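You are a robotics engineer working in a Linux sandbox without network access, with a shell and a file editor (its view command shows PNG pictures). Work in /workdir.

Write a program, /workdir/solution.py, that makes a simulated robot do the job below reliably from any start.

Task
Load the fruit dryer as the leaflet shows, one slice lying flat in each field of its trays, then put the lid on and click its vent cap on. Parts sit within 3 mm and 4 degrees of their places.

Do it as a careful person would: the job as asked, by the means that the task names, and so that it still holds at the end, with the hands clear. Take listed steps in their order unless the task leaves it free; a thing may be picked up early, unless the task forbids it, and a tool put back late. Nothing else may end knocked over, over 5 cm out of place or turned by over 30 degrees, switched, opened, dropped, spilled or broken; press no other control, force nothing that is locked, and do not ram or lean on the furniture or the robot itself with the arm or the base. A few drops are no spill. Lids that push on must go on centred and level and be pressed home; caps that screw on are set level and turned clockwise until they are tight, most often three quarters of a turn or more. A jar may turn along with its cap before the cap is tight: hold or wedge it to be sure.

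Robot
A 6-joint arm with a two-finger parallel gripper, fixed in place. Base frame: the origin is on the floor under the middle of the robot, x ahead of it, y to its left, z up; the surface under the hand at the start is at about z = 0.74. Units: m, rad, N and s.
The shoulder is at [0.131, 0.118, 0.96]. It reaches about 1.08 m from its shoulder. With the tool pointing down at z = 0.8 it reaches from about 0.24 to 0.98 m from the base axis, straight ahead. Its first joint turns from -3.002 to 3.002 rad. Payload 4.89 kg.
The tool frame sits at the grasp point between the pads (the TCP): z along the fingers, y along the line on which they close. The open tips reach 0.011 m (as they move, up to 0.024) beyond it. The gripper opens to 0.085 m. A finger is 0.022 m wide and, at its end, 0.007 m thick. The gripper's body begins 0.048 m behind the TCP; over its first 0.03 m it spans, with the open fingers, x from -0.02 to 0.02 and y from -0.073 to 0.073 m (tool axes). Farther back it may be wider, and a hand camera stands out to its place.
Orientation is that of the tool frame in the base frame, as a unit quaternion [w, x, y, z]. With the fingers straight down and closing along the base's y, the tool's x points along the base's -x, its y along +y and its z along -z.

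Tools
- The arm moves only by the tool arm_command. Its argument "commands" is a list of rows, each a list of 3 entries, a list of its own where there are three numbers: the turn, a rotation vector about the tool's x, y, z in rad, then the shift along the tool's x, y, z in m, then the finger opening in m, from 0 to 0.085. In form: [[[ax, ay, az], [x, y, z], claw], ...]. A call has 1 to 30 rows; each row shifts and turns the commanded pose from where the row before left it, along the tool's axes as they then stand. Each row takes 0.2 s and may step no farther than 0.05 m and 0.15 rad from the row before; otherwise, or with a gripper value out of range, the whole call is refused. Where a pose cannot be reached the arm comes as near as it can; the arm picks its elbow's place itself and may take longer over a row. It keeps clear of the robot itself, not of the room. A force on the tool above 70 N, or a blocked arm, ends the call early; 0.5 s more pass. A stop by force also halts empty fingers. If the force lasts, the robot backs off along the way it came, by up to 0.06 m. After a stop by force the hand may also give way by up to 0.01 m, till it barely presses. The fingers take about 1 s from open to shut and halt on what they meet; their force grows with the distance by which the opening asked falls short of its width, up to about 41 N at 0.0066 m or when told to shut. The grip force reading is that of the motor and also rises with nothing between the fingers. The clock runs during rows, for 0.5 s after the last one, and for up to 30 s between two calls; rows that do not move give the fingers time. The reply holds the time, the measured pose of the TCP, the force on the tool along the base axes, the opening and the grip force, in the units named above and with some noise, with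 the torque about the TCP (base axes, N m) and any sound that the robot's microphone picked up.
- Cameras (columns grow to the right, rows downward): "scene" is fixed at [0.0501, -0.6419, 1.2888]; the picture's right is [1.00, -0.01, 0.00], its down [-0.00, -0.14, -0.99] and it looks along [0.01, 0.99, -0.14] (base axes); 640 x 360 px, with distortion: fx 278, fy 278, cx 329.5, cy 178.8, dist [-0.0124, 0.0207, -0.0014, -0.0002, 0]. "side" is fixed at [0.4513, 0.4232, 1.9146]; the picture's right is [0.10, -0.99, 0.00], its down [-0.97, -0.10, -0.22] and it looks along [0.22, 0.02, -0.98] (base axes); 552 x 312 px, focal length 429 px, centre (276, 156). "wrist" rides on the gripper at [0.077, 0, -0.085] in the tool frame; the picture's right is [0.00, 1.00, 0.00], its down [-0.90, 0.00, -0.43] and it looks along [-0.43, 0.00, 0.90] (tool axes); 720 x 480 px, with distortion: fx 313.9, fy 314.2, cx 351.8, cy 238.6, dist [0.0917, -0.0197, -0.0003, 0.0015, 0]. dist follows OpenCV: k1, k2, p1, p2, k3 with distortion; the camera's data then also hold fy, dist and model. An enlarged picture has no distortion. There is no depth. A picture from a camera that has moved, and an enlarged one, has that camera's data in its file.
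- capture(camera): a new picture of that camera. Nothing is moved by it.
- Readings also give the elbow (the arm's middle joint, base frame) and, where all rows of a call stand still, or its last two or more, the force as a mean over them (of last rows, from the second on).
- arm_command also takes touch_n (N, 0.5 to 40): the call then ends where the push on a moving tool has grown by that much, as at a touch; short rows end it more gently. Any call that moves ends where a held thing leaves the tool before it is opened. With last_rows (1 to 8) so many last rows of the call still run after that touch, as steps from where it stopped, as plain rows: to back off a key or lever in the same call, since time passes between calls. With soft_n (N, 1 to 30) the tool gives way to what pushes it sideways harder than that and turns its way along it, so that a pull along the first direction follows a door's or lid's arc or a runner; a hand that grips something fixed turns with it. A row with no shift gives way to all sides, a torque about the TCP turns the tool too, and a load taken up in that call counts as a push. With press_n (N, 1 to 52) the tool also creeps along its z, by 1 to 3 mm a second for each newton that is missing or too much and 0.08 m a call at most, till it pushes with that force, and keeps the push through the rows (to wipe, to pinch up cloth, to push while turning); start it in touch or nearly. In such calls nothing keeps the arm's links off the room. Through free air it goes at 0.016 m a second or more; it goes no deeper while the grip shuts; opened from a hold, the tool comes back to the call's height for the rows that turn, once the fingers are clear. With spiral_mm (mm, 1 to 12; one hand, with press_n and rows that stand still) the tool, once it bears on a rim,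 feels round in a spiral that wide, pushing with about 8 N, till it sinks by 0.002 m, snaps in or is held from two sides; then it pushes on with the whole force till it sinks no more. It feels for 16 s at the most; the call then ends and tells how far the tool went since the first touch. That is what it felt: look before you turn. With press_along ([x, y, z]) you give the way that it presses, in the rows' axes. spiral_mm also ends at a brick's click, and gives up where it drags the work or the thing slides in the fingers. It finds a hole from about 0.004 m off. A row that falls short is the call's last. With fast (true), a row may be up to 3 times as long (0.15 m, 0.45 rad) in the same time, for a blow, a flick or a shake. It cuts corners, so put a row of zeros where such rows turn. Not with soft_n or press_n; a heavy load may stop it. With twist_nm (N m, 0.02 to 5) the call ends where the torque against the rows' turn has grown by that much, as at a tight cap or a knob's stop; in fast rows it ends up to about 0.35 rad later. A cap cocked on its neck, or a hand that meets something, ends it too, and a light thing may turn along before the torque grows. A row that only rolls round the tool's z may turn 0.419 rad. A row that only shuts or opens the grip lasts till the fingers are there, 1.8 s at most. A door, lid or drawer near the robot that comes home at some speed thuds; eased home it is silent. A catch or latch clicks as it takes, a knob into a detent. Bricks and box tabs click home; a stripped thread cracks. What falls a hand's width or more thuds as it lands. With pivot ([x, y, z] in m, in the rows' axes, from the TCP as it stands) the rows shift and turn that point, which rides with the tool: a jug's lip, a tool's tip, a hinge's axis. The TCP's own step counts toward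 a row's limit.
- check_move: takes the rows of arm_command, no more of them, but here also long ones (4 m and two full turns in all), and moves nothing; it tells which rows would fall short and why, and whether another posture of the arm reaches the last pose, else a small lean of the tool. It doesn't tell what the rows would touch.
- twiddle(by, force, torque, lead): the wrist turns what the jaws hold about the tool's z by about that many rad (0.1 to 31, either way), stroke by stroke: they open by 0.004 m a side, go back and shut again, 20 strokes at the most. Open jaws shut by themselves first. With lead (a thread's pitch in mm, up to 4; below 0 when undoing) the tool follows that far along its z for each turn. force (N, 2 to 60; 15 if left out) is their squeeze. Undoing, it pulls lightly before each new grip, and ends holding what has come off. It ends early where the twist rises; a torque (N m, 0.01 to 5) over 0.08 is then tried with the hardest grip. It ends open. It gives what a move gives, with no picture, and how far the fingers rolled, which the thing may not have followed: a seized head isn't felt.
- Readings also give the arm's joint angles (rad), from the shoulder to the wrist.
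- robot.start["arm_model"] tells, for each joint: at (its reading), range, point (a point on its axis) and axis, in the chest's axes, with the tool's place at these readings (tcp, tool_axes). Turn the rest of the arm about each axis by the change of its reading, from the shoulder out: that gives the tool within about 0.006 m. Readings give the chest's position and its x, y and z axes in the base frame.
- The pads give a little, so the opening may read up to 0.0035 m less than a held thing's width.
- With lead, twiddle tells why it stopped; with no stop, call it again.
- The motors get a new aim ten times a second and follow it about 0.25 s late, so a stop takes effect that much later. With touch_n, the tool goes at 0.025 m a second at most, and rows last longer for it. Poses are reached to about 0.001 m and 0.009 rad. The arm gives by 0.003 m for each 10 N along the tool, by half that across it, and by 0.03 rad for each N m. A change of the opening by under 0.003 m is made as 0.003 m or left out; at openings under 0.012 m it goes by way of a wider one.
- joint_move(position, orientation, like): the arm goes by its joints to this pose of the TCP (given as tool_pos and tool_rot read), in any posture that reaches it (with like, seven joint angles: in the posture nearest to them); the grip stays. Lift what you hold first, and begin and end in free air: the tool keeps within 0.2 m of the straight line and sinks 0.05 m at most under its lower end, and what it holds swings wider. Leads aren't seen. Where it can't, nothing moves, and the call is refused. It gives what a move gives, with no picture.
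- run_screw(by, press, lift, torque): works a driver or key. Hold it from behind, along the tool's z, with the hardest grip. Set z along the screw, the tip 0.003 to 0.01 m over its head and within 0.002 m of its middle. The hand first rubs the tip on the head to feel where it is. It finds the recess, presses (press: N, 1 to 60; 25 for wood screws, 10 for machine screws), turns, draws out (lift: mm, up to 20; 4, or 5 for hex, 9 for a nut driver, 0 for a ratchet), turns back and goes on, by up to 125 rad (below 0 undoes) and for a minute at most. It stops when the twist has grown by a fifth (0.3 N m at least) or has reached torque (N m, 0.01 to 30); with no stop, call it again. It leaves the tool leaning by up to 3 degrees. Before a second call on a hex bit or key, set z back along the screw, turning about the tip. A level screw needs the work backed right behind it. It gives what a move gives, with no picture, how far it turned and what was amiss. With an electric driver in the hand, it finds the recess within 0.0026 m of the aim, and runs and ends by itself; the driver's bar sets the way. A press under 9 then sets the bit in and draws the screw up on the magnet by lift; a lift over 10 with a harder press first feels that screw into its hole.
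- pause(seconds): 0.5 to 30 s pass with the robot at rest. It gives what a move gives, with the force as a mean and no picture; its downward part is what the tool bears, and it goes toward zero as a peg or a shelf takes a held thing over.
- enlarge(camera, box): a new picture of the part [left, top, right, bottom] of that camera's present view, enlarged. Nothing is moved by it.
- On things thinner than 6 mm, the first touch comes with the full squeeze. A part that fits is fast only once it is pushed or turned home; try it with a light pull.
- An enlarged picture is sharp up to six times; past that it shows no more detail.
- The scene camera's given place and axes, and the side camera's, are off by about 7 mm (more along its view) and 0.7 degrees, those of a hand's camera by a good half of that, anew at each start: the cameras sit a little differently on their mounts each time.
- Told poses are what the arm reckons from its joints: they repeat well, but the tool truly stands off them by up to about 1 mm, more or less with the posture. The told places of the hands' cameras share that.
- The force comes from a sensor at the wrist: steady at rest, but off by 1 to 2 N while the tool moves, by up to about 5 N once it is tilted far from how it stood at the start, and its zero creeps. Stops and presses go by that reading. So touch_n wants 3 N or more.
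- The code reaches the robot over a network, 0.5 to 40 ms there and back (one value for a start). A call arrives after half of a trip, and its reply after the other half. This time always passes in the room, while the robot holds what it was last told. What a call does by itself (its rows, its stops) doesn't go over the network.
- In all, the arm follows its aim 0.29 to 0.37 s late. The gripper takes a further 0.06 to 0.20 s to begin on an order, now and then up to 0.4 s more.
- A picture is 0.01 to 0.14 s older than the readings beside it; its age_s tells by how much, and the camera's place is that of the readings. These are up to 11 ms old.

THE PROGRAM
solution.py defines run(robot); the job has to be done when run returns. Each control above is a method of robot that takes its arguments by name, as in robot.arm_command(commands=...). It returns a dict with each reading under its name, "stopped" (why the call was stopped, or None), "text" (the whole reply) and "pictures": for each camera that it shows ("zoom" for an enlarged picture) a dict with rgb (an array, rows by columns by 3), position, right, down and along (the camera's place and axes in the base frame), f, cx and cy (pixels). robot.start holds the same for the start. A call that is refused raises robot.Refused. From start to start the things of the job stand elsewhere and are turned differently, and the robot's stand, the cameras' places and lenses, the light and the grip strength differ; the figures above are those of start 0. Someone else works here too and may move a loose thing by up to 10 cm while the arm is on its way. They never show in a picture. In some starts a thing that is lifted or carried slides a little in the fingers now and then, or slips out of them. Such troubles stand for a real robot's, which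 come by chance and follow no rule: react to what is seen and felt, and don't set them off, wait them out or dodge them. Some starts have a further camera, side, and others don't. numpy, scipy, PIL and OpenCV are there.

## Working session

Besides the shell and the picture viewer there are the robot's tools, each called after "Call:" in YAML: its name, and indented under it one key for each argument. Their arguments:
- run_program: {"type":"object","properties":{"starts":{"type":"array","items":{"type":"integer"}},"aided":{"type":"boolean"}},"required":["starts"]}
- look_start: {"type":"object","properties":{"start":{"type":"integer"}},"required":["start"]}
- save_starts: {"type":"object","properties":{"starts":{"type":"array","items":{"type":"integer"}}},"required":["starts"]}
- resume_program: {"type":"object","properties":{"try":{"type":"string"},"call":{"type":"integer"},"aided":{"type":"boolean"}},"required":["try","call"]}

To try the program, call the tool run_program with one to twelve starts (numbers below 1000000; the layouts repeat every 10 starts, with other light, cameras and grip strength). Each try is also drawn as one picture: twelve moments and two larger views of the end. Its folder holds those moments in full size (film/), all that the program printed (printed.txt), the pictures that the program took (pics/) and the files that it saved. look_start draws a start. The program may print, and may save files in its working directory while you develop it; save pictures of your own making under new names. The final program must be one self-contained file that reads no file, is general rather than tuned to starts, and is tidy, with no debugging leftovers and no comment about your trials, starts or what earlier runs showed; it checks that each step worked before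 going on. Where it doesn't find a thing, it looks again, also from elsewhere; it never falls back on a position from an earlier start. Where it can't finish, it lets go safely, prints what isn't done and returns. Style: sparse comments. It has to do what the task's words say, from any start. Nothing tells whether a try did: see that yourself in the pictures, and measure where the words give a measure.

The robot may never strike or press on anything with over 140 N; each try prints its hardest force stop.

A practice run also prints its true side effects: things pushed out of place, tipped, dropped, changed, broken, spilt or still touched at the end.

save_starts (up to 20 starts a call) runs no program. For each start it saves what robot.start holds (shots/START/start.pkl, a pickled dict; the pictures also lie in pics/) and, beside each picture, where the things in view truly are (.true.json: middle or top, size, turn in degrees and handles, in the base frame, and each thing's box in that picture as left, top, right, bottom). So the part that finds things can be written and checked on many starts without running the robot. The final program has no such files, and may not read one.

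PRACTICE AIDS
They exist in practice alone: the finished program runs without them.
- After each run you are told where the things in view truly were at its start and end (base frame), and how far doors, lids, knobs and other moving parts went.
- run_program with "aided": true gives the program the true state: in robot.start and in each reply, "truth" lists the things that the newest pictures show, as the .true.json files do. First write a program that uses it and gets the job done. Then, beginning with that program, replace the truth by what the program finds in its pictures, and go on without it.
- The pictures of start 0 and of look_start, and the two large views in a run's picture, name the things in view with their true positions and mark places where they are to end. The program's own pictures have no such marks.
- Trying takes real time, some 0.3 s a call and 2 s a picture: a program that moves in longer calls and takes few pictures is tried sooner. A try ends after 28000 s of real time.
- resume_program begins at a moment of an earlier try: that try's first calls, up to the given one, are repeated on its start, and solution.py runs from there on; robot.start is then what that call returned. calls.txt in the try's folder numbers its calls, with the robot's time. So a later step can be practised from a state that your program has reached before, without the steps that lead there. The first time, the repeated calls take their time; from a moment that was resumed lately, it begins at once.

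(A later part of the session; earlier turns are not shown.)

```bash
cd /workdir; cat src/f_bench.py src/d_things.py
```

```text
# ---------------------------------------------------------------- the table

CAMERA_AT = np.array([0.077, 0.0, -0.085])
GAZE = np.array([-0.2, 0.0, 0.98])
ANY_YAW = np.arange(0, np.pi, 0.05)
SIDES = [(1.3, 0.3), (0, 0.3), (-1.3, 0.3), (0, -0.2),
         *((side * yaw, lean) for yaw, lean in ((0.8, 0.2), (1.0, 0.7), (1.7, 0.1)) for side in (-1, 1))]


class Bench:
    """Where the hand camera has last seen the dryer and the loose things."""

    def __init__(self, robot, arm):
        self.robot, self.arm = robot, arm
        self.mount, self.balance = np.eye(4), np.ones(3)
        self.table, self.base = 0.74, None
        self.stack, self.laid, self.board = [], [], []
        self.loose = {kind: [] for kind in KINDS}
        self.homes = {kind: [] for kind in KINDS}
        self.askew = 0.0

    def seat(self, number):
        """The pose of the part that lies on that many others above the base."""
        return raised(self.base, BASE_HEIGHT + number * TRAY_PITCH)

    @property
    def top(self):
        return self.seat(len(self.stack) - 1)

    def field(self, place):
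        return self.top @ level((*place, FLOOR))

    @property
    def cruise(self):
        """A height at which the tool, and what it holds, clears everything."""
        return self.table + BASE_HEIGHT + LIP + len(self.stack) * TRAY_PITCH + 0.055

    def blocks(self):
        blocks = [part_block(self.base, BASE_HEIGHT + (len(self.stack) - 1) * TRAY_PITCH)]
        blocks += blocks_of(self.stack[-1], self.top) if self.stack else [part_block(self.base, BASE_HEIGHT + LIP)]
        return blocks + self.board + [block for kind, pose in self.things() for block in blocks_of(kind, pose)]

    def blocks_above(self, pose):
        return [block for block in self.blocks() if top_of(block) > pose[2, 3] + 0.005]

    def things(self):
        return self.laid + [(kind, pose) for kind, poses in self.loose.items() for pose in poses]

    def relief(self, margin=0.0):
        return Relief(self.table, self.blocks(), margin)

    def on_stack(self, pose):
        return clearance(pose[None, :3, 3] * (1, 1, 0), [part_block(self.base, 0)]) < 0

    def in_sight(self, point, eye):
        dryer = part_block(self.base, BASE_HEIGHT + len(self.stack) * TRAY_PITCH)
        return clearance(np.linspace(point, eye, 40), [dryer]) > 0

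    def lies_free(self, kind, pose):
        """Whether a thing lies flat on the table, or a slice on the board, with room to take it."""
        grounds = [self.table] + [top_of(block) for block in self.board if kind in SLICES]
        room = clearance(carry(pose, body_of(kind)), self.blocks_above(pose))
        return (tilt_of(pose) < (0.12 if KINDS[kind].radius else 0.04)
                and min(abs(pose[2, 3] - ground) for ground in grounds) < 0.004
                and room > (0.005 if KINDS[kind].radius else -0.003))

    def capture(self):
        return {**self.arm.reply, **self.robot.capture(camera='wrist')}

    def look(self):
        return View(self.capture(), self.mount, self.balance)

    def viewpoint(self, point, distance, yaw, lean):
        """The tool's pose for a look. Far out, the hand leans more, and then turns to face outward."""
        outward = wrap(np.arctan2(point[1], point[0]) - yaw)
        for share, lean in product(np.linspace(0, 1, 6), np.arange(lean, 1.0, 0.05)):
            rotation = pointing(yaw + share * outward + self.askew, lean)
            pose = frame(point - rotation @ (distance * GAZE + CAMERA_AT), rotation)
            if self.arm.reaches(pose):
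                break
        return self.arm.drawn_in(pose)

    def go_to_see(self, point, distance, yaw, lean=0.0):
        self.arm.travel(self.viewpoint(point, distance, yaw, lean), self.cruise)

    def look_at(self, point, distance, yaw):
        self.go_to_see(point, distance, yaw)
        return self.look()

    def sweep(self):
        """Views of the table all round the robot, those near the dryer first."""
        spots = [(0.8, 0.5), (0.6, 0.25), (0.62, 0.85), (0.92, 0.9), (0.9, 0.15), (0.62, -0.35), (0.9, -0.35)]
        for radius, bearing in spots if self.base is None else spots[:5]:
            yield self.look_at(radius * heading(bearing) + self.table * UP, 0.42, bearing)

    def facing(self):
        """The yaw at which the camera looks across the dryer, away from the robot."""
        bearing = bearing_of(self.base)
        return bearing + wrap(yaw_of(self.base) + np.pi / 2 - bearing, np.pi)

    def base_in(self, view):
        score, place = view.scan(GRILLE, self.table, count=1)[0]
        if score > 0.6:
            return view.scan(BASE, self.table, ANY_YAW, place[:3, 3], 0.008, count=1)[0][1]
        return None

    def find_base(self):
        self.base = None
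        for view in self.sweep():
            self.base = self.base_in(view)
            if self.base is not None:
                return self.calibrate()
        raise Mishap('the dryer is not in sight')

    def calibrate(self):
        """Fits the camera's place on the hand, and the base, to views from several sides."""
        replies, facing = [], self.facing()
        for aside, distance, yaw, lean in ((0, 0.19, 1.3, 0), (0.16, 0.27, 0, 0), (0, 0.26, 0, 0.35),
                                           (-0.16, 0.27, 0, 0), (0, 0.19, -1.3, 0), (0, 0.19, 0, 0), (0, 0.3, 0, 0)):
            self.go_to_see(self.seat(0)[:3, 3] + aside * heading(facing + np.pi / 2), distance, facing + yaw, lean)
            replies.append(self.capture())
        views = [View(reply, np.eye(4), self.balance) for reply in replies]
        fits = [fit(view, BASE, self.base, np.array([0.01, 0.01, 0.006, 0.02, 0.02, 0.04]), 0.014) for view in views]
        if min(found.support for found in fits) < 0.6:
            raise Mishap('the dryer is not where it was')
        traces = [view.trace(BASE, found.pose, 0.0012)[0] for view, found in zip(views, fits)]

        def misfits(values):
            mount, base = altered(np.eye(4), values[:6]), altered(self.base, values[6:])
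            return [view.misfit(trace, base, view.told @ mount) for view, trace in zip(views, traces)]

        leeway = np.r_[[0.005] * 3, [0.015] * 3, [0.02] * 3, 0.0005, 0.0005, 0.1]
        values, _ = solve(lambda values: np.concatenate(misfits(values)), np.zeros(12), leeway, (30, 10, 3, 1, 1, 1))
        if max(np.median(np.abs(errors)) for errors in misfits(values)) > 0.9:
            raise Mishap('the views of the dryer disagree')
        self.mount, self.table = altered(np.eye(4), values[:6]), self.table + values[8]
        self.base = level(self.base[:3, 3] + values[6:9], yaw_of(self.base) + values[11])
        plate = views[-1].colour(carry(self.base, outline(0.016, BASE_HEIGHT, ANY)[:, :3]))
        grey = np.median(plate, axis=0)
        self.balance = self.balance * grey.mean() / grey
        self.find_knob([View(reply, self.mount, self.balance) for reply in replies])

    def find_knob(self, views):
        front = list(product(np.arange(-0.1, 0.1, 0.003), [-HALF_WIDTH - 0.008], np.arange(0.012, 0.05, 0.003)))
        sides = [self.base, self.base @ level((0, 0, 0), np.pi)]
        shares = [max(teal(view.colour(carry(side, front))) for view in views
                      if carry(np.linalg.inv(side), view.pose[:3, 3])[1] < 0.2) for side in sides]
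        if max(shares) < 0.01:
            raise Mishap('the knob of the dryer is not in sight')
        self.base = sides[np.argmax(shares)]

    def follow_stack(self, view, anywhere=True):
        """Measures the dryer anew by its topmost part. Tells whether the view shows it."""
        kind = self.stack[-1] if self.stack else None
        rise = self.top[2, 3] - self.table if kind else 0.0

        def check(guess):
            if kind:
                return measure(view, kind, guess, LYING)
            found = fit(view, BASE, guess, LYING, 0.0031)
            return found.pose if found.support > 0.7 else None

        pose = check(raised(self.base, rise))
        if pose is None and anywhere:
            yaws = yaw_of(self.base) + np.arange(-12, 13) * 0.05
            guess = (view.scan(KINDS[kind].outline, self.table + rise, yaws, self.base[:3, 3], 0.16, 1)[0][1]
                     if kind else self.base_in(view))
            pose = None if guess is None else check(alike(guess, self.base))
        if pose is not None:
            self.base = level((*pose[:2, 3], self.table), yaw_of(pose))
        return pose is not None

    def view_stack(self):
        """A view from above that shows the dryer where it now stands."""
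        self.arm.opening = OPEN
        for distance, yaw in ((0.24, 0), (0.36, 0), (0.24, 0), (0.3, 0.7), (0.24, 0), (0.3, -0.7), (0.24, 0)):
            before = self.base
            view = self.look_at(raised(self.seat(len(self.stack)), LIP)[:3, 3], distance, self.facing() + yaw)
            if self.follow_stack(view) and apart(before, self.base) < 0.02 and distance < 0.3:
                return view
        raise Mishap('the dryer is not where it was')

    def note(self, view, kind):
        """Brings the loose things of a kind up to date with a view, and lists those in it."""
        round_one, found = KINDS[kind].radius, []
        spacing = 0.04 if round_one else 0.14
        places = view.scan(KINDS[kind].outline, self.table + BOARD_HEIGHT * (kind in SLICES),
                           (0.0,) if round_one else ANY_YAW, count=10 if round_one else 4)
        for score, guess in places:
            if score < (0.25 if round_one else 0.3) or kind == 'lid' and roughness(view, guess) > 1.3:
                continue
            pose = measure(view, kind, guess, LYING)
            if kind == 'tray' and pose is not None and slatted(view, pose) < 0.8:
                continue
            if (pose is not None and self.in_sight(pose[:3, 3], view.pose[:3, 3])
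                    and all(apart(pose, other) > spacing for other in found)):
                found.append(pose)
        self.loose[kind] = found + [old for old in self.loose[kind] if all(apart(old, new) > spacing for new in found)]
        return found

    def forget(self, kind, pose):
        self.loose[kind] = [other for other in self.loose[kind] if apart(other, pose) > 0.02]

    def survey(self):
        for view in self.sweep():
            for kind in KINDS:
                self.note(view, kind)
        self.homes = {kind: self.homes[kind] or list(self.loose[kind]) for kind in KINDS}
        self.board = [Block(level((*home[:2, 3], self.table), yaw_of(self.base)), 0.045, 0.045, BOARD_HEIGHT, 0.01)
                      for fruit in SLICES for home in self.homes[fruit]]

    def hint(self, kind):
        """Where a loose thing of this kind was last seen, the nearest to the robot; None if nowhere."""
        if not self.loose[kind]:
            self.survey()
        return min(self.loose[kind], key=range_of, default=None)

    def note_laid(self, view):
        """Finds the kind and pose of each slice that lies in the topmost tray."""
        known, self.laid = self.laid, []
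        for fruit in SLICES:
            for score, guess in view.scan(SLICE_OUTLINES[fruit], self.top[2, 3] + FLOOR,
                                          around=self.base[:3, 3], within=0.13, count=8):
                if score > 0.25 and self.on_stack(guess):
                    pose = measure(view, fruit, guess, LYING)
                    if pose is not None and all(apart(pose, other) > 0.04 for _, other in self.laid):
                        self.laid.append((fruit, pose))
        self.laid += [(fruit, pose) for fruit, pose in known
                      if has_flesh(view, fruit, pose) and all(apart(pose, other) > 0.02 for _, other in self.laid)]

    def views_round(self, pose, distance):
        """Four views of a place, from those sides where the dryer hides least of it."""
        point = np.r_[pose[:2, 3], self.table + (self.cruise - self.table) * 0.3]
        rim = carry(level(point * (1, 1, 0)), rings([0.015], [self.table + 0.01], 6))
        tools = [self.viewpoint(point, distance, bearing_of(pose) + yaw, lean) for yaw, lean in SIDES]
        tools.sort(key=lambda tool: -sum(self.in_sight(spot, carry(tool, CAMERA_AT)) for spot in rim))
        for tool in tools[:4]:
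            self.arm.travel(tool, self.cruise)
            yield self.look()

    def find_stray(self, kind, near):
        """The pose, however it is tilted, of a thing that was lost near there."""
        def hunt(views, around):
            return Hunt(list(views), kind, self.things(), self.relief(-0.002)).run(around)

        distance, enough = (0.33, 0.5) if KINDS[kind].radius else (0.42, 0.42)
        for swept in (False, True):
            found, score = hunt(self.sweep() if swept else self.views_round(near, distance), near)
            if swept or score > 0.15 and (score <= enough or apart(found, near) > 0.1):
                found, score = hunt(self.views_round(found, 0.33), found)
            if score > enough:
                return found
        raise Mishap(f'the {kind} is not in sight')


# ---------------------------------------------------------------- the loose things

# outline: edges to scan for; edges: to fit; support: the share of them that has to be found;
# floor and contact: the heights that the finger tips stay above and that the pads aim at;
# thickness: between the pads; play: the gap a side.
Kind = namedtuple('Kind', 'outline edges support height radius floor contact thickness play')
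KINDS = {
    'tray': Kind(TRAY_RIM, TRAY, 0.6, TRAY_PITCH + LIP, None, FLOOR + 0.0015, 0.019, SPINE_WIDTH, 0.012),
    'lid': Kind(LID_FRAME, LID, 0.6, GLASS_TOP, None, GLASS_TOP + 0.0005, 0.028, 2 * NECK_RADIUS, 0.009),
    'cap': Kind(CAP, CAP, 0.6, CAP_HEIGHT, CAP_RADIUS, 0.0, 0.012, 2 * CAP_RADIUS, 0.009),
    **{fruit: Kind(SLICE_OUTLINES[fruit], SLICES[fruit], 0.65 if fruit == 'pineapple' else 0.5, SLICE_HEIGHT,
                   radius, 0.0012, 0.007, 2 * radius - 0.0028, 0.0075)
       for fruit, radius in SLICE_RADIUS.items()},
}
# The first opening to try on a slice, counted from its thickness, and the force that is enough to hold it.
SOFT_GRIPS = {'pineapple': (0.0012, 0.7), 'orange': (0.0018, 0.15), 'kiwi': (0.0016, 0.2)}
# The support needed where a thing lies in the fingers.
HELD_SUPPORT = {'tray': 0.6, 'lid': 0.4, 'cap': 0.6, **dict.fromkeys(SLICES, 0.68)}


def blocks_of(kind, pose):
    if kind == 'tray':
        return tray_blocks(pose)
    if kind == 'lid':
        return [part_block(pose, GLASS_TOP), round_block(pose, NECK_RADIUS, NECK_TOP)]
    return [round_block(pose, KINDS[kind].radius, KINDS[kind].height)]


def body_of(kind):
    """Points on those faces of a thing that may come to bear on something."""
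    shape = KINDS[kind]
    if shape.radius:
        return np.vstack([rings([shape.radius], (0, shape.height), 16), rings([shape.radius / 2], [0], 6)])
    return np.array(list(product(np.linspace(-1, 1, 9) * (HALF_LENGTH - 0.002),
                                 np.linspace(-1, 1, 7) * (HALF_WIDTH - 0.002), [0])))


def measure(view, kind, guess, leeway, reach=0.006, held=False):
    """The pose of a thing of this kind near the guess, or None if there is none."""
    if KINDS[kind].radius:
        leeway = leeway * (1, 1, 1, 1, 1, 0.001)
    if kind == 'tray':
        view = view.without_fruit()
    fits = [fit(view, KINDS[kind].edges * np.r_[1, narrowed, [1] * 10], guess, leeway, reach)
            for narrowed in ((0.99, 0.96) if held and kind in SLICES else (1,))]
    if kind in OTHER_LOOKS and fits[0].support < 0.9:
        fits.append(fit(view, OTHER_LOOKS[kind], guess, leeway, reach))
    found = max(fits, key=lambda each: each.support)
    if kind == 'tray' and found.support > 0.25:
        slip = max(SLAT_PITCH * np.arange(-3, 4),
                   key=lambda slip: in_step(view, found.pose @ level((slip, 0, 0))) - 0.2 * bool(slip))
        if slip:
            found = fit(view, TRAY, found.pose @ level((slip, 0, 0)), leeway, 0.003)
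        if in_step(view, found.pose) < 0.6:
            return None
        if found.support > 0.3 and slatted(view, found.pose) > 0.85:
            return found.pose
    if found.support < (HELD_SUPPORT[kind] if held else KINDS[kind].support) or found.spread > 0.003:
        return None
    if kind in SLICES and not has_flesh(view, kind, found.pose):
        return None
    if kind == 'cap' and teal(view.colour(carry(found.pose, rings((0.012, 0.016), [CAP_HEIGHT])))) < 0.4:
        return None
    return found.pose
```

```bash
cd /workdir; cat src/a_geo.py src/c_arm.py
```

```text
"""Loads the fruit dryer as its leaflet shows, by the hand camera and by touch.

A part's frame lies in the middle of its underside, x along its long side.
The dryer's y points away from its knob. Poses are 4 x 4 matrices.
"""
from collections import Counter, namedtuple
from copy import copy
from functools import partial
from itertools import groupby, product

import cv2
import numpy as np
from scipy.ndimage import gaussian_filter1d
from scipy.spatial.transform import Rotation

HALF_LENGTH, HALF_WIDTH = 0.118, 0.082
BASE_HEIGHT, TRAY_PITCH, LIP = 0.058, 0.028, 0.005
FLOOR, RIB_TOP, SPINE_TOP = 0.009, 0.014, 0.026
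RIB_AT, SLAT_PITCH, SPINE_WIDTH, WALL_WIDTH = 0.037, 0.00925, 0.005, 0.007
FRAME_TOP, GLASS_TOP, NECK_TOP, NECK_RADIUS, NECK_BORE = 0.016, 0.018, 0.036, 0.014, 0.011
CAP_RADIUS, CAP_HEIGHT = 0.019, 0.020
BOARD_HEIGHT, SLICE_HEIGHT = 0.012, 0.010
SLICE_RADIUS = {'pineapple': 0.029, 'orange': 0.028, 'kiwi': 0.023}

BACK_ROW = [(x, 0.039) for x in (-0.074, 0.0, 0.074)]
FRONT_ROW = [(x, -0.039) for x in (-0.074, 0.0, 0.074)]
LEAFLET = [
    dict.fromkeys(BACK_ROW + FRONT_ROW, 'pineapple'),
    {**dict.fromkeys(BACK_ROW, 'orange'), **dict.fromkeys(FRONT_ROW, 'kiwi')},
]

OPEN = 0.085
UP = np.array([0.0, 0.0, 1.0])


class Mishap(Exception):
    """A step went wrong; it may be tried again after a new look."""


# ---------------------------------------------------------------- geometry

def frame(position, rotation=np.eye(3)):
    pose = np.eye(4)
    pose[:3, :3], pose[:3, 3] = rotation, position
    return pose


def turn(vector):
    return cv2.Rodrigues(np.asarray(vector, float))[0]


def turn_vector(rotation):
    return Rotation.from_matrix(rotation).as_rotvec()


def level(position, yaw=0.0):
    return frame(position, turn(yaw * UP))


def carry(pose, points):
    return np.asarray(points) @ pose[:3, :3].T + pose[:3, 3]


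def carry_all(poses, points):
    return np.einsum('nij,mj->nmi', poses[:, :3, :3], points, optimize=True) + poses[:, None, :3, 3]


def shifted(pose, shift):
    return frame(pose[:3, 3] + shift, pose[:3, :3])


def altered(pose, change):
    return frame(pose[:3, 3] + change[:3], turn(change[3:6]) @ pose[:3, :3])


def change_to(goal, pose):
    return np.r_[goal[:3, 3] - pose[:3, 3], turn_vector(goal[:3, :3] @ pose[:3, :3].T)]


def raised(pose, height):
    return shifted(pose, height * UP)


def at_height(pose, z):
    return raised(pose, z - pose[2, 3])


def heading(angle):
    return np.array([np.cos(angle), np.sin(angle), 0.0])


def wrap(angle, period=2 * np.pi):
    return (angle + period / 2) % period - period / 2


def yaw_of(pose):
    return np.arctan2(pose[1, 0], pose[0, 0])


def bearing_of(pose):
    return np.arctan2(pose[1, 3], pose[0, 3])


def range_of(pose):
    return np.hypot(*pose[:2, 3])


def tilt_of(pose):
    return np.arccos(np.clip(pose[2, 2], -1, 1))


def apart(a, b):
    return np.hypot(*(a[:2, 3] - b[:2, 3]))


def alike(pose, other):
    """Of the two ways to read a half-turn symmetric part, the one nearer to other."""
    return pose if pose[:3, 0] @ other[:3, 0] >= 0 else pose @ level((0, 0, 0), np.pi)


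def rings(radii, heights, count=24):
    return np.array([r * heading(a) + z * UP for z in heights for r in radii
                     for a in np.arange(count) * 2 * np.pi / count])


def pointing(yaw, lean=0.0):
    """Fingers down, the camera looking along yaw, the tips leaning that way too."""
    return turn(yaw * UP) @ turn([0, -lean, 0]) @ np.diag([-1.0, 1.0, -1.0])


def tip_length(width):
    return np.interp(width, [0.007, 0.025, 0.0464, 0.0585, 0.0665, 0.085],
                     [0.0235, 0.0232, 0.021, 0.0189, 0.0168, 0.0102])


def hand_hulls(width):
    """Convex pieces of the fingers and the palm, in the tool frame."""
    inner, tip = width / 2, tip_length(width)
    pieces = [
        [(0.011, inner, inner + 0.0065, tip), (0.011, inner, inner + 0.0065, tip - 0.038)],
        [(0.0075, inner, inner + 0.012, tip - 0.004), (0.0075, inner, inner + 0.014, tip - 0.036)],
        [(0.019, inner - 0.001, inner + 0.016, tip - 0.038),
         (0.019, inner - 0.004, inner + 0.037, tip - 0.048),
         (0.019, 0.008, 0.066 + inner / 6, -0.075)],
        [(0.030, 0.0, 0.036, -0.066), (0.038, 0.0, 0.066, -0.1)],
    ]
    return [np.array([(sx * x, side * y, z) for x, near, far, z in piece
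                      for y in (near, far) for sx in (-1, 1)])
            for piece in pieces for side in (-1, 1)]


def hand_points(width):
    camera = np.array(list(product((0.05, 0.105), (-0.025, 0.025), (-0.065, -0.12))))
    box = np.array(list(product((-0.04, -0.07), (-0.025, 0.025), (-0.078, -0.125))))
    points = [rings([0.046], np.linspace(-0.078, -0.2, 8))]
    for hull in hand_hulls(width) + [camera, box]:
        first, second = np.triu_indices(len(hull))
        points += [hull[first] + share * (hull[second] - hull[first]) for share in (0, 1 / 3, 2 / 3)]
    return np.unique(np.vstack(points).round(4), axis=0)


def lowest_of(tool):
    return carry(tool, hand_points(OPEN))[:, 2].min()


Block = namedtuple('Block', 'pose half_x half_y height corner', defaults=[0.0])


def clearance(points, blocks):
    """The least distance from the points to the blocks; negative inside one."""
    least = np.inf
    for block in blocks:
        local = carry(np.linalg.inv(block.pose), points)
        out = np.abs(local[:, :2]) - (block.half_x, block.half_y) + block.corner
        beside = np.hypot(*np.maximum(out, 0).T) + np.minimum(out.max(1), 0) - block.corner
        least = min(least, np.maximum(beside, local[:, 2] - block.height).min())
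    return least


def part_block(pose, height):
    return Block(pose, HALF_LENGTH, HALF_WIDTH, height, 0.008)


def round_block(pose, radius, height):
    return Block(pose, radius, radius, height, radius)


def tray_blocks(pose):
    rim, wall = TRAY_PITCH + LIP, WALL_WIDTH / 2
    blocks = [part_block(pose, FLOOR), Block(pose, HALF_LENGTH, SPINE_WIDTH / 2, SPINE_TOP)]
    for side in (-1, 1):
        blocks += [Block(pose @ level((side * (HALF_LENGTH - wall), 0, 0)), wall, HALF_WIDTH, rim),
                   Block(pose @ level((0, side * (HALF_WIDTH - wall), 0)), HALF_LENGTH, wall, rim),
                   Block(pose @ level((side * RIB_AT, 0, 0)), 0.0015, HALF_WIDTH, RIB_TOP)]
    return blocks


def top_of(block):
    return block.pose[2, 3] + block.height


class Relief:
    """A map of the heights of the table and of the blocks on it, each widened by a margin."""

    CELL, CELLS = 0.002, 1500

    def __init__(self, table, blocks, margin=0.0):
        self.table, self.map = table, np.full((self.CELLS, self.CELLS), table, np.float32)
        ways = rings([1.0], [0.0], 32) @ turn(0.1 * UP)
        for block in sorted(blocks, key=top_of):
            corners = np.sign(ways) * (block.half_x - block.corner, block.half_y - block.corner, 0)
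            rim = carry(block.pose, corners + (block.corner + margin) * ways)
            cv2.fillConvexPoly(self.map, self.cells(rim), float(top_of(block)))

    def cells(self, points):
        return np.clip(points[..., :2] / self.CELL + self.CELLS / 2 + 0.5, 0, self.CELLS - 1).astype(np.int32)

    def depth(self, points):
        """How far the points lie under the surface."""
        cells = self.cells(points)
        return self.map[cells[..., 1], cells[..., 0]] - points[..., 2]

    def hides(self, points, eye):
        sight = (eye - points) / np.maximum(eye[2] - points[..., 2:], 0.1)
        return np.any([self.depth(points + rise * sight) > 0 for rise in (0.012, 0.03, 0.06)], axis=0)


# ---------------------------------------------------------------- the arm

FIRST_JOINT = np.array([0.06, 0.0, 0.0])
SIDE_STEP, ARM_LENGTH, WRIST_LINK, HAND_LENGTH = 0.1333, 0.805, 0.0997, 0.2422
LINK_RADIUS = 0.044
ROLL_LIMIT = 2.98
TOUCH = 4.0


def still(opening):
    return [[0, 0, 0], [0, 0, 0], float(opening)]


class Arm:
    """Straight moves of the tool, with the latest readings."""

    def __init__(self, robot):
        self.robot, self.reply = robot, robot.start
        self.aim, self.opening = self.pose, min(self.width, OPEN)
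        self.shoulder = robot.start['chest position'] + FIRST_JOINT
        self.heard_snap = False

    @property
    def pose(self):
        return tool_pose(self.reply)

    @property
    def width(self):
        return self.reply['width']

    @property
    def force(self):
        return np.array(self.reply['ft_force'])

    @property
    def felt_slip(self):
        return 'left the tool' in (self.reply['stopped'] or '')

    def wrist_for(self, pose):
        """The wrist's place as seen from the shoulder, and the axes of its first two joints."""
        wrist = pose[:3, 3] - HAND_LENGTH * pose[:3, 2] - self.shoulder
        swing = np.arctan2(wrist[1], wrist[0]) - np.arcsin(SIDE_STEP / max(np.hypot(*wrist[:2]), SIDE_STEP))
        side = heading(swing + np.pi / 2)
        link = np.cross(pose[:3, 2], side)
        return wrist, side, link / np.linalg.norm(link)

    def posture(self, pose):
        """How far the arm has to stretch for a pose, and how far its last joint rolls."""
        wrist, side, link = self.wrist_for(pose)
        stretch = np.linalg.norm(wrist - SIDE_STEP * side - WRIST_LINK * link)
        return stretch, np.arctan2(link @ pose[:3, 1], -link @ pose[:3, 0])

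    def links(self, pose):
        """Points along the middle of the wrist's links, and as low as the forearm can lie."""
        wrist, side, link = self.wrist_for(pose)
        bend = wrist - WRIST_LINK * link
        root = bend - SIDE_STEP * side
        lines = np.linspace([wrist, bend, root], [bend, root - 0.02 * side, root / 2], 12)
        return self.shoulder + lines.reshape(-1, 3)

    def reaches(self, *poses):
        return all(0.25 < stretch < ARM_LENGTH and abs(roll) < ROLL_LIMIT
                   for stretch, roll in map(self.posture, poses))

    def drawn_in(self, pose):
        for _ in range(30):
            if self.posture(pose)[0] > ARM_LENGTH:
                pose = shifted(pose, -0.005 * heading(bearing_of(pose)))
        return pose

    def line(self, start, goal, step):
        """The poses after the start up to the goal, rolling the way that the last joint can go."""
        roll = self.posture(goal)[1] - self.posture(start)[1]
        roll = UP * roll * (abs(roll) > 2)
        change = change_to(goal @ frame((0, 0, 0), turn(-roll)), start)
        angle = np.linalg.norm(change[3:]) + np.linalg.norm(roll)
        count = int(max(np.linalg.norm(change[:3]) / step, angle / 0.14)) + 1
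        return [altered(start, change * share) @ frame((0, 0, 0), turn(roll * share))
                for share in np.arange(1, count + 1) / count]

    def command(self, rows, **options):
        try:
            self.reply = self.robot.arm_command(commands=rows, **options)
        except self.robot.Refused as refusal:
            self.reply = {**self.reply, 'stopped': f'refused, {refusal}', 'text': ''}
        self.heard_snap |= 'heard: snap' in self.reply['text']

    def move(self, *goals, step=0.045, **options):
        """Goes through the goals, by one length of step or one for each. Tells whether it got there."""
        poses = [self.aim]
        for goal, length in zip(goals, np.broadcast_to(step, len(goals))):
            poses += self.line(poses[-1], goal, length) + [goal] * int(length > 0.02)
        steps = [np.linalg.inv(before) @ after for before, after in zip(poses, poses[1:])]
        rows = [[turn_vector(s[:3, :3]).tolist(), s[:3, 3].tolist(), float(self.opening)] for s in steps]
        for first in range(0, len(rows), 30):
            self.command(rows[first:first + 30], **options)
            if self.reply['stopped']:
                self.aim = self.pose
                return False
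        error = change_to(self.pose, goals[-1])
        if np.linalg.norm(error * (1, 1, 1, 0.15, 0.15, 0.15)) > 0.01:
            self.aim = self.pose
            return False
        self.aim = altered(goals[-1], 0.3 * error)
        return True

    def travel(self, goal, height):
        """Up to the height, across, and down to the goal."""
        start, end = (self.drawn_in(raised(pose, max(height - 0.024 - lowest_of(pose), height - pose[2, 3], 0)))
                      for pose in (self.aim, goal))
        detour = [self.drawn_in(pose) for pose in self.line(start, end, 0.06) if self.posture(pose)[0] > ARM_LENGTH]
        path = [start, *detour, end, goal]
        path = [pose for before, pose in zip([self.aim] + path, path)
                if np.abs(change_to(pose, before)).max() > 1e-4]
        if path and not self.move(*path):
            raise Mishap(f'a move was cut short: {self.reply["stopped"] or "out of reach"}')

    def lower(self, goal, beyond=0.0):
        """Down to the goal, or that far beyond it, until a touch. Tells the height left over."""
        height = self.aim[2, 3] - goal[2, 3]
        stages = [(raised(goal, rise), 0.005) for rise in (height - 0.01, 0.007) if 0.007 <= rise < height]
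        goals, steps = zip(*stages, (raised(goal, -beyond), 0.0012 if beyond else 0.002))
        self.move(*goals, step=steps, touch_n=TOUCH)
        return self.pose[2, 3] - goal[2, 3]

    def lift(self, height):
        self.move(self.drawn_in(raised(self.aim, height)), step=0.01 if height < 0.05 else 0.02)

    def feel_in(self, force):
        """Presses down, circling, until what the hand holds sinks onto its seat."""
        self.command([still(self.opening)] * 3, press_n=force, press_along=(-self.pose[2, :3]).tolist(), spiral_mm=4)
        self.aim = self.pose

    def grip(self, *openings):
        self.opening = openings[-1]
        self.command([still(each) for each in openings])
        if self.reply['stopped']:
            self.rest()

    def grip_softly(self, first, enough):
        """Closes further and further from the first opening until the jaws, at rest, press with enough force."""
        for opening in first - 0.0006 * np.arange(5):
            self.grip(opening + 0.0062, opening + 0.0031, opening, opening, opening)
            if np.mean([self.rest() for _ in range(3)]) > enough:
                return

    def rest(self):
        """Lets the arm and the jaws settle. Tells the grip force."""
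        self.reply = self.robot.pause(seconds=1.0)
        self.aim = self.pose
        return self.reply['gripper_force']
```

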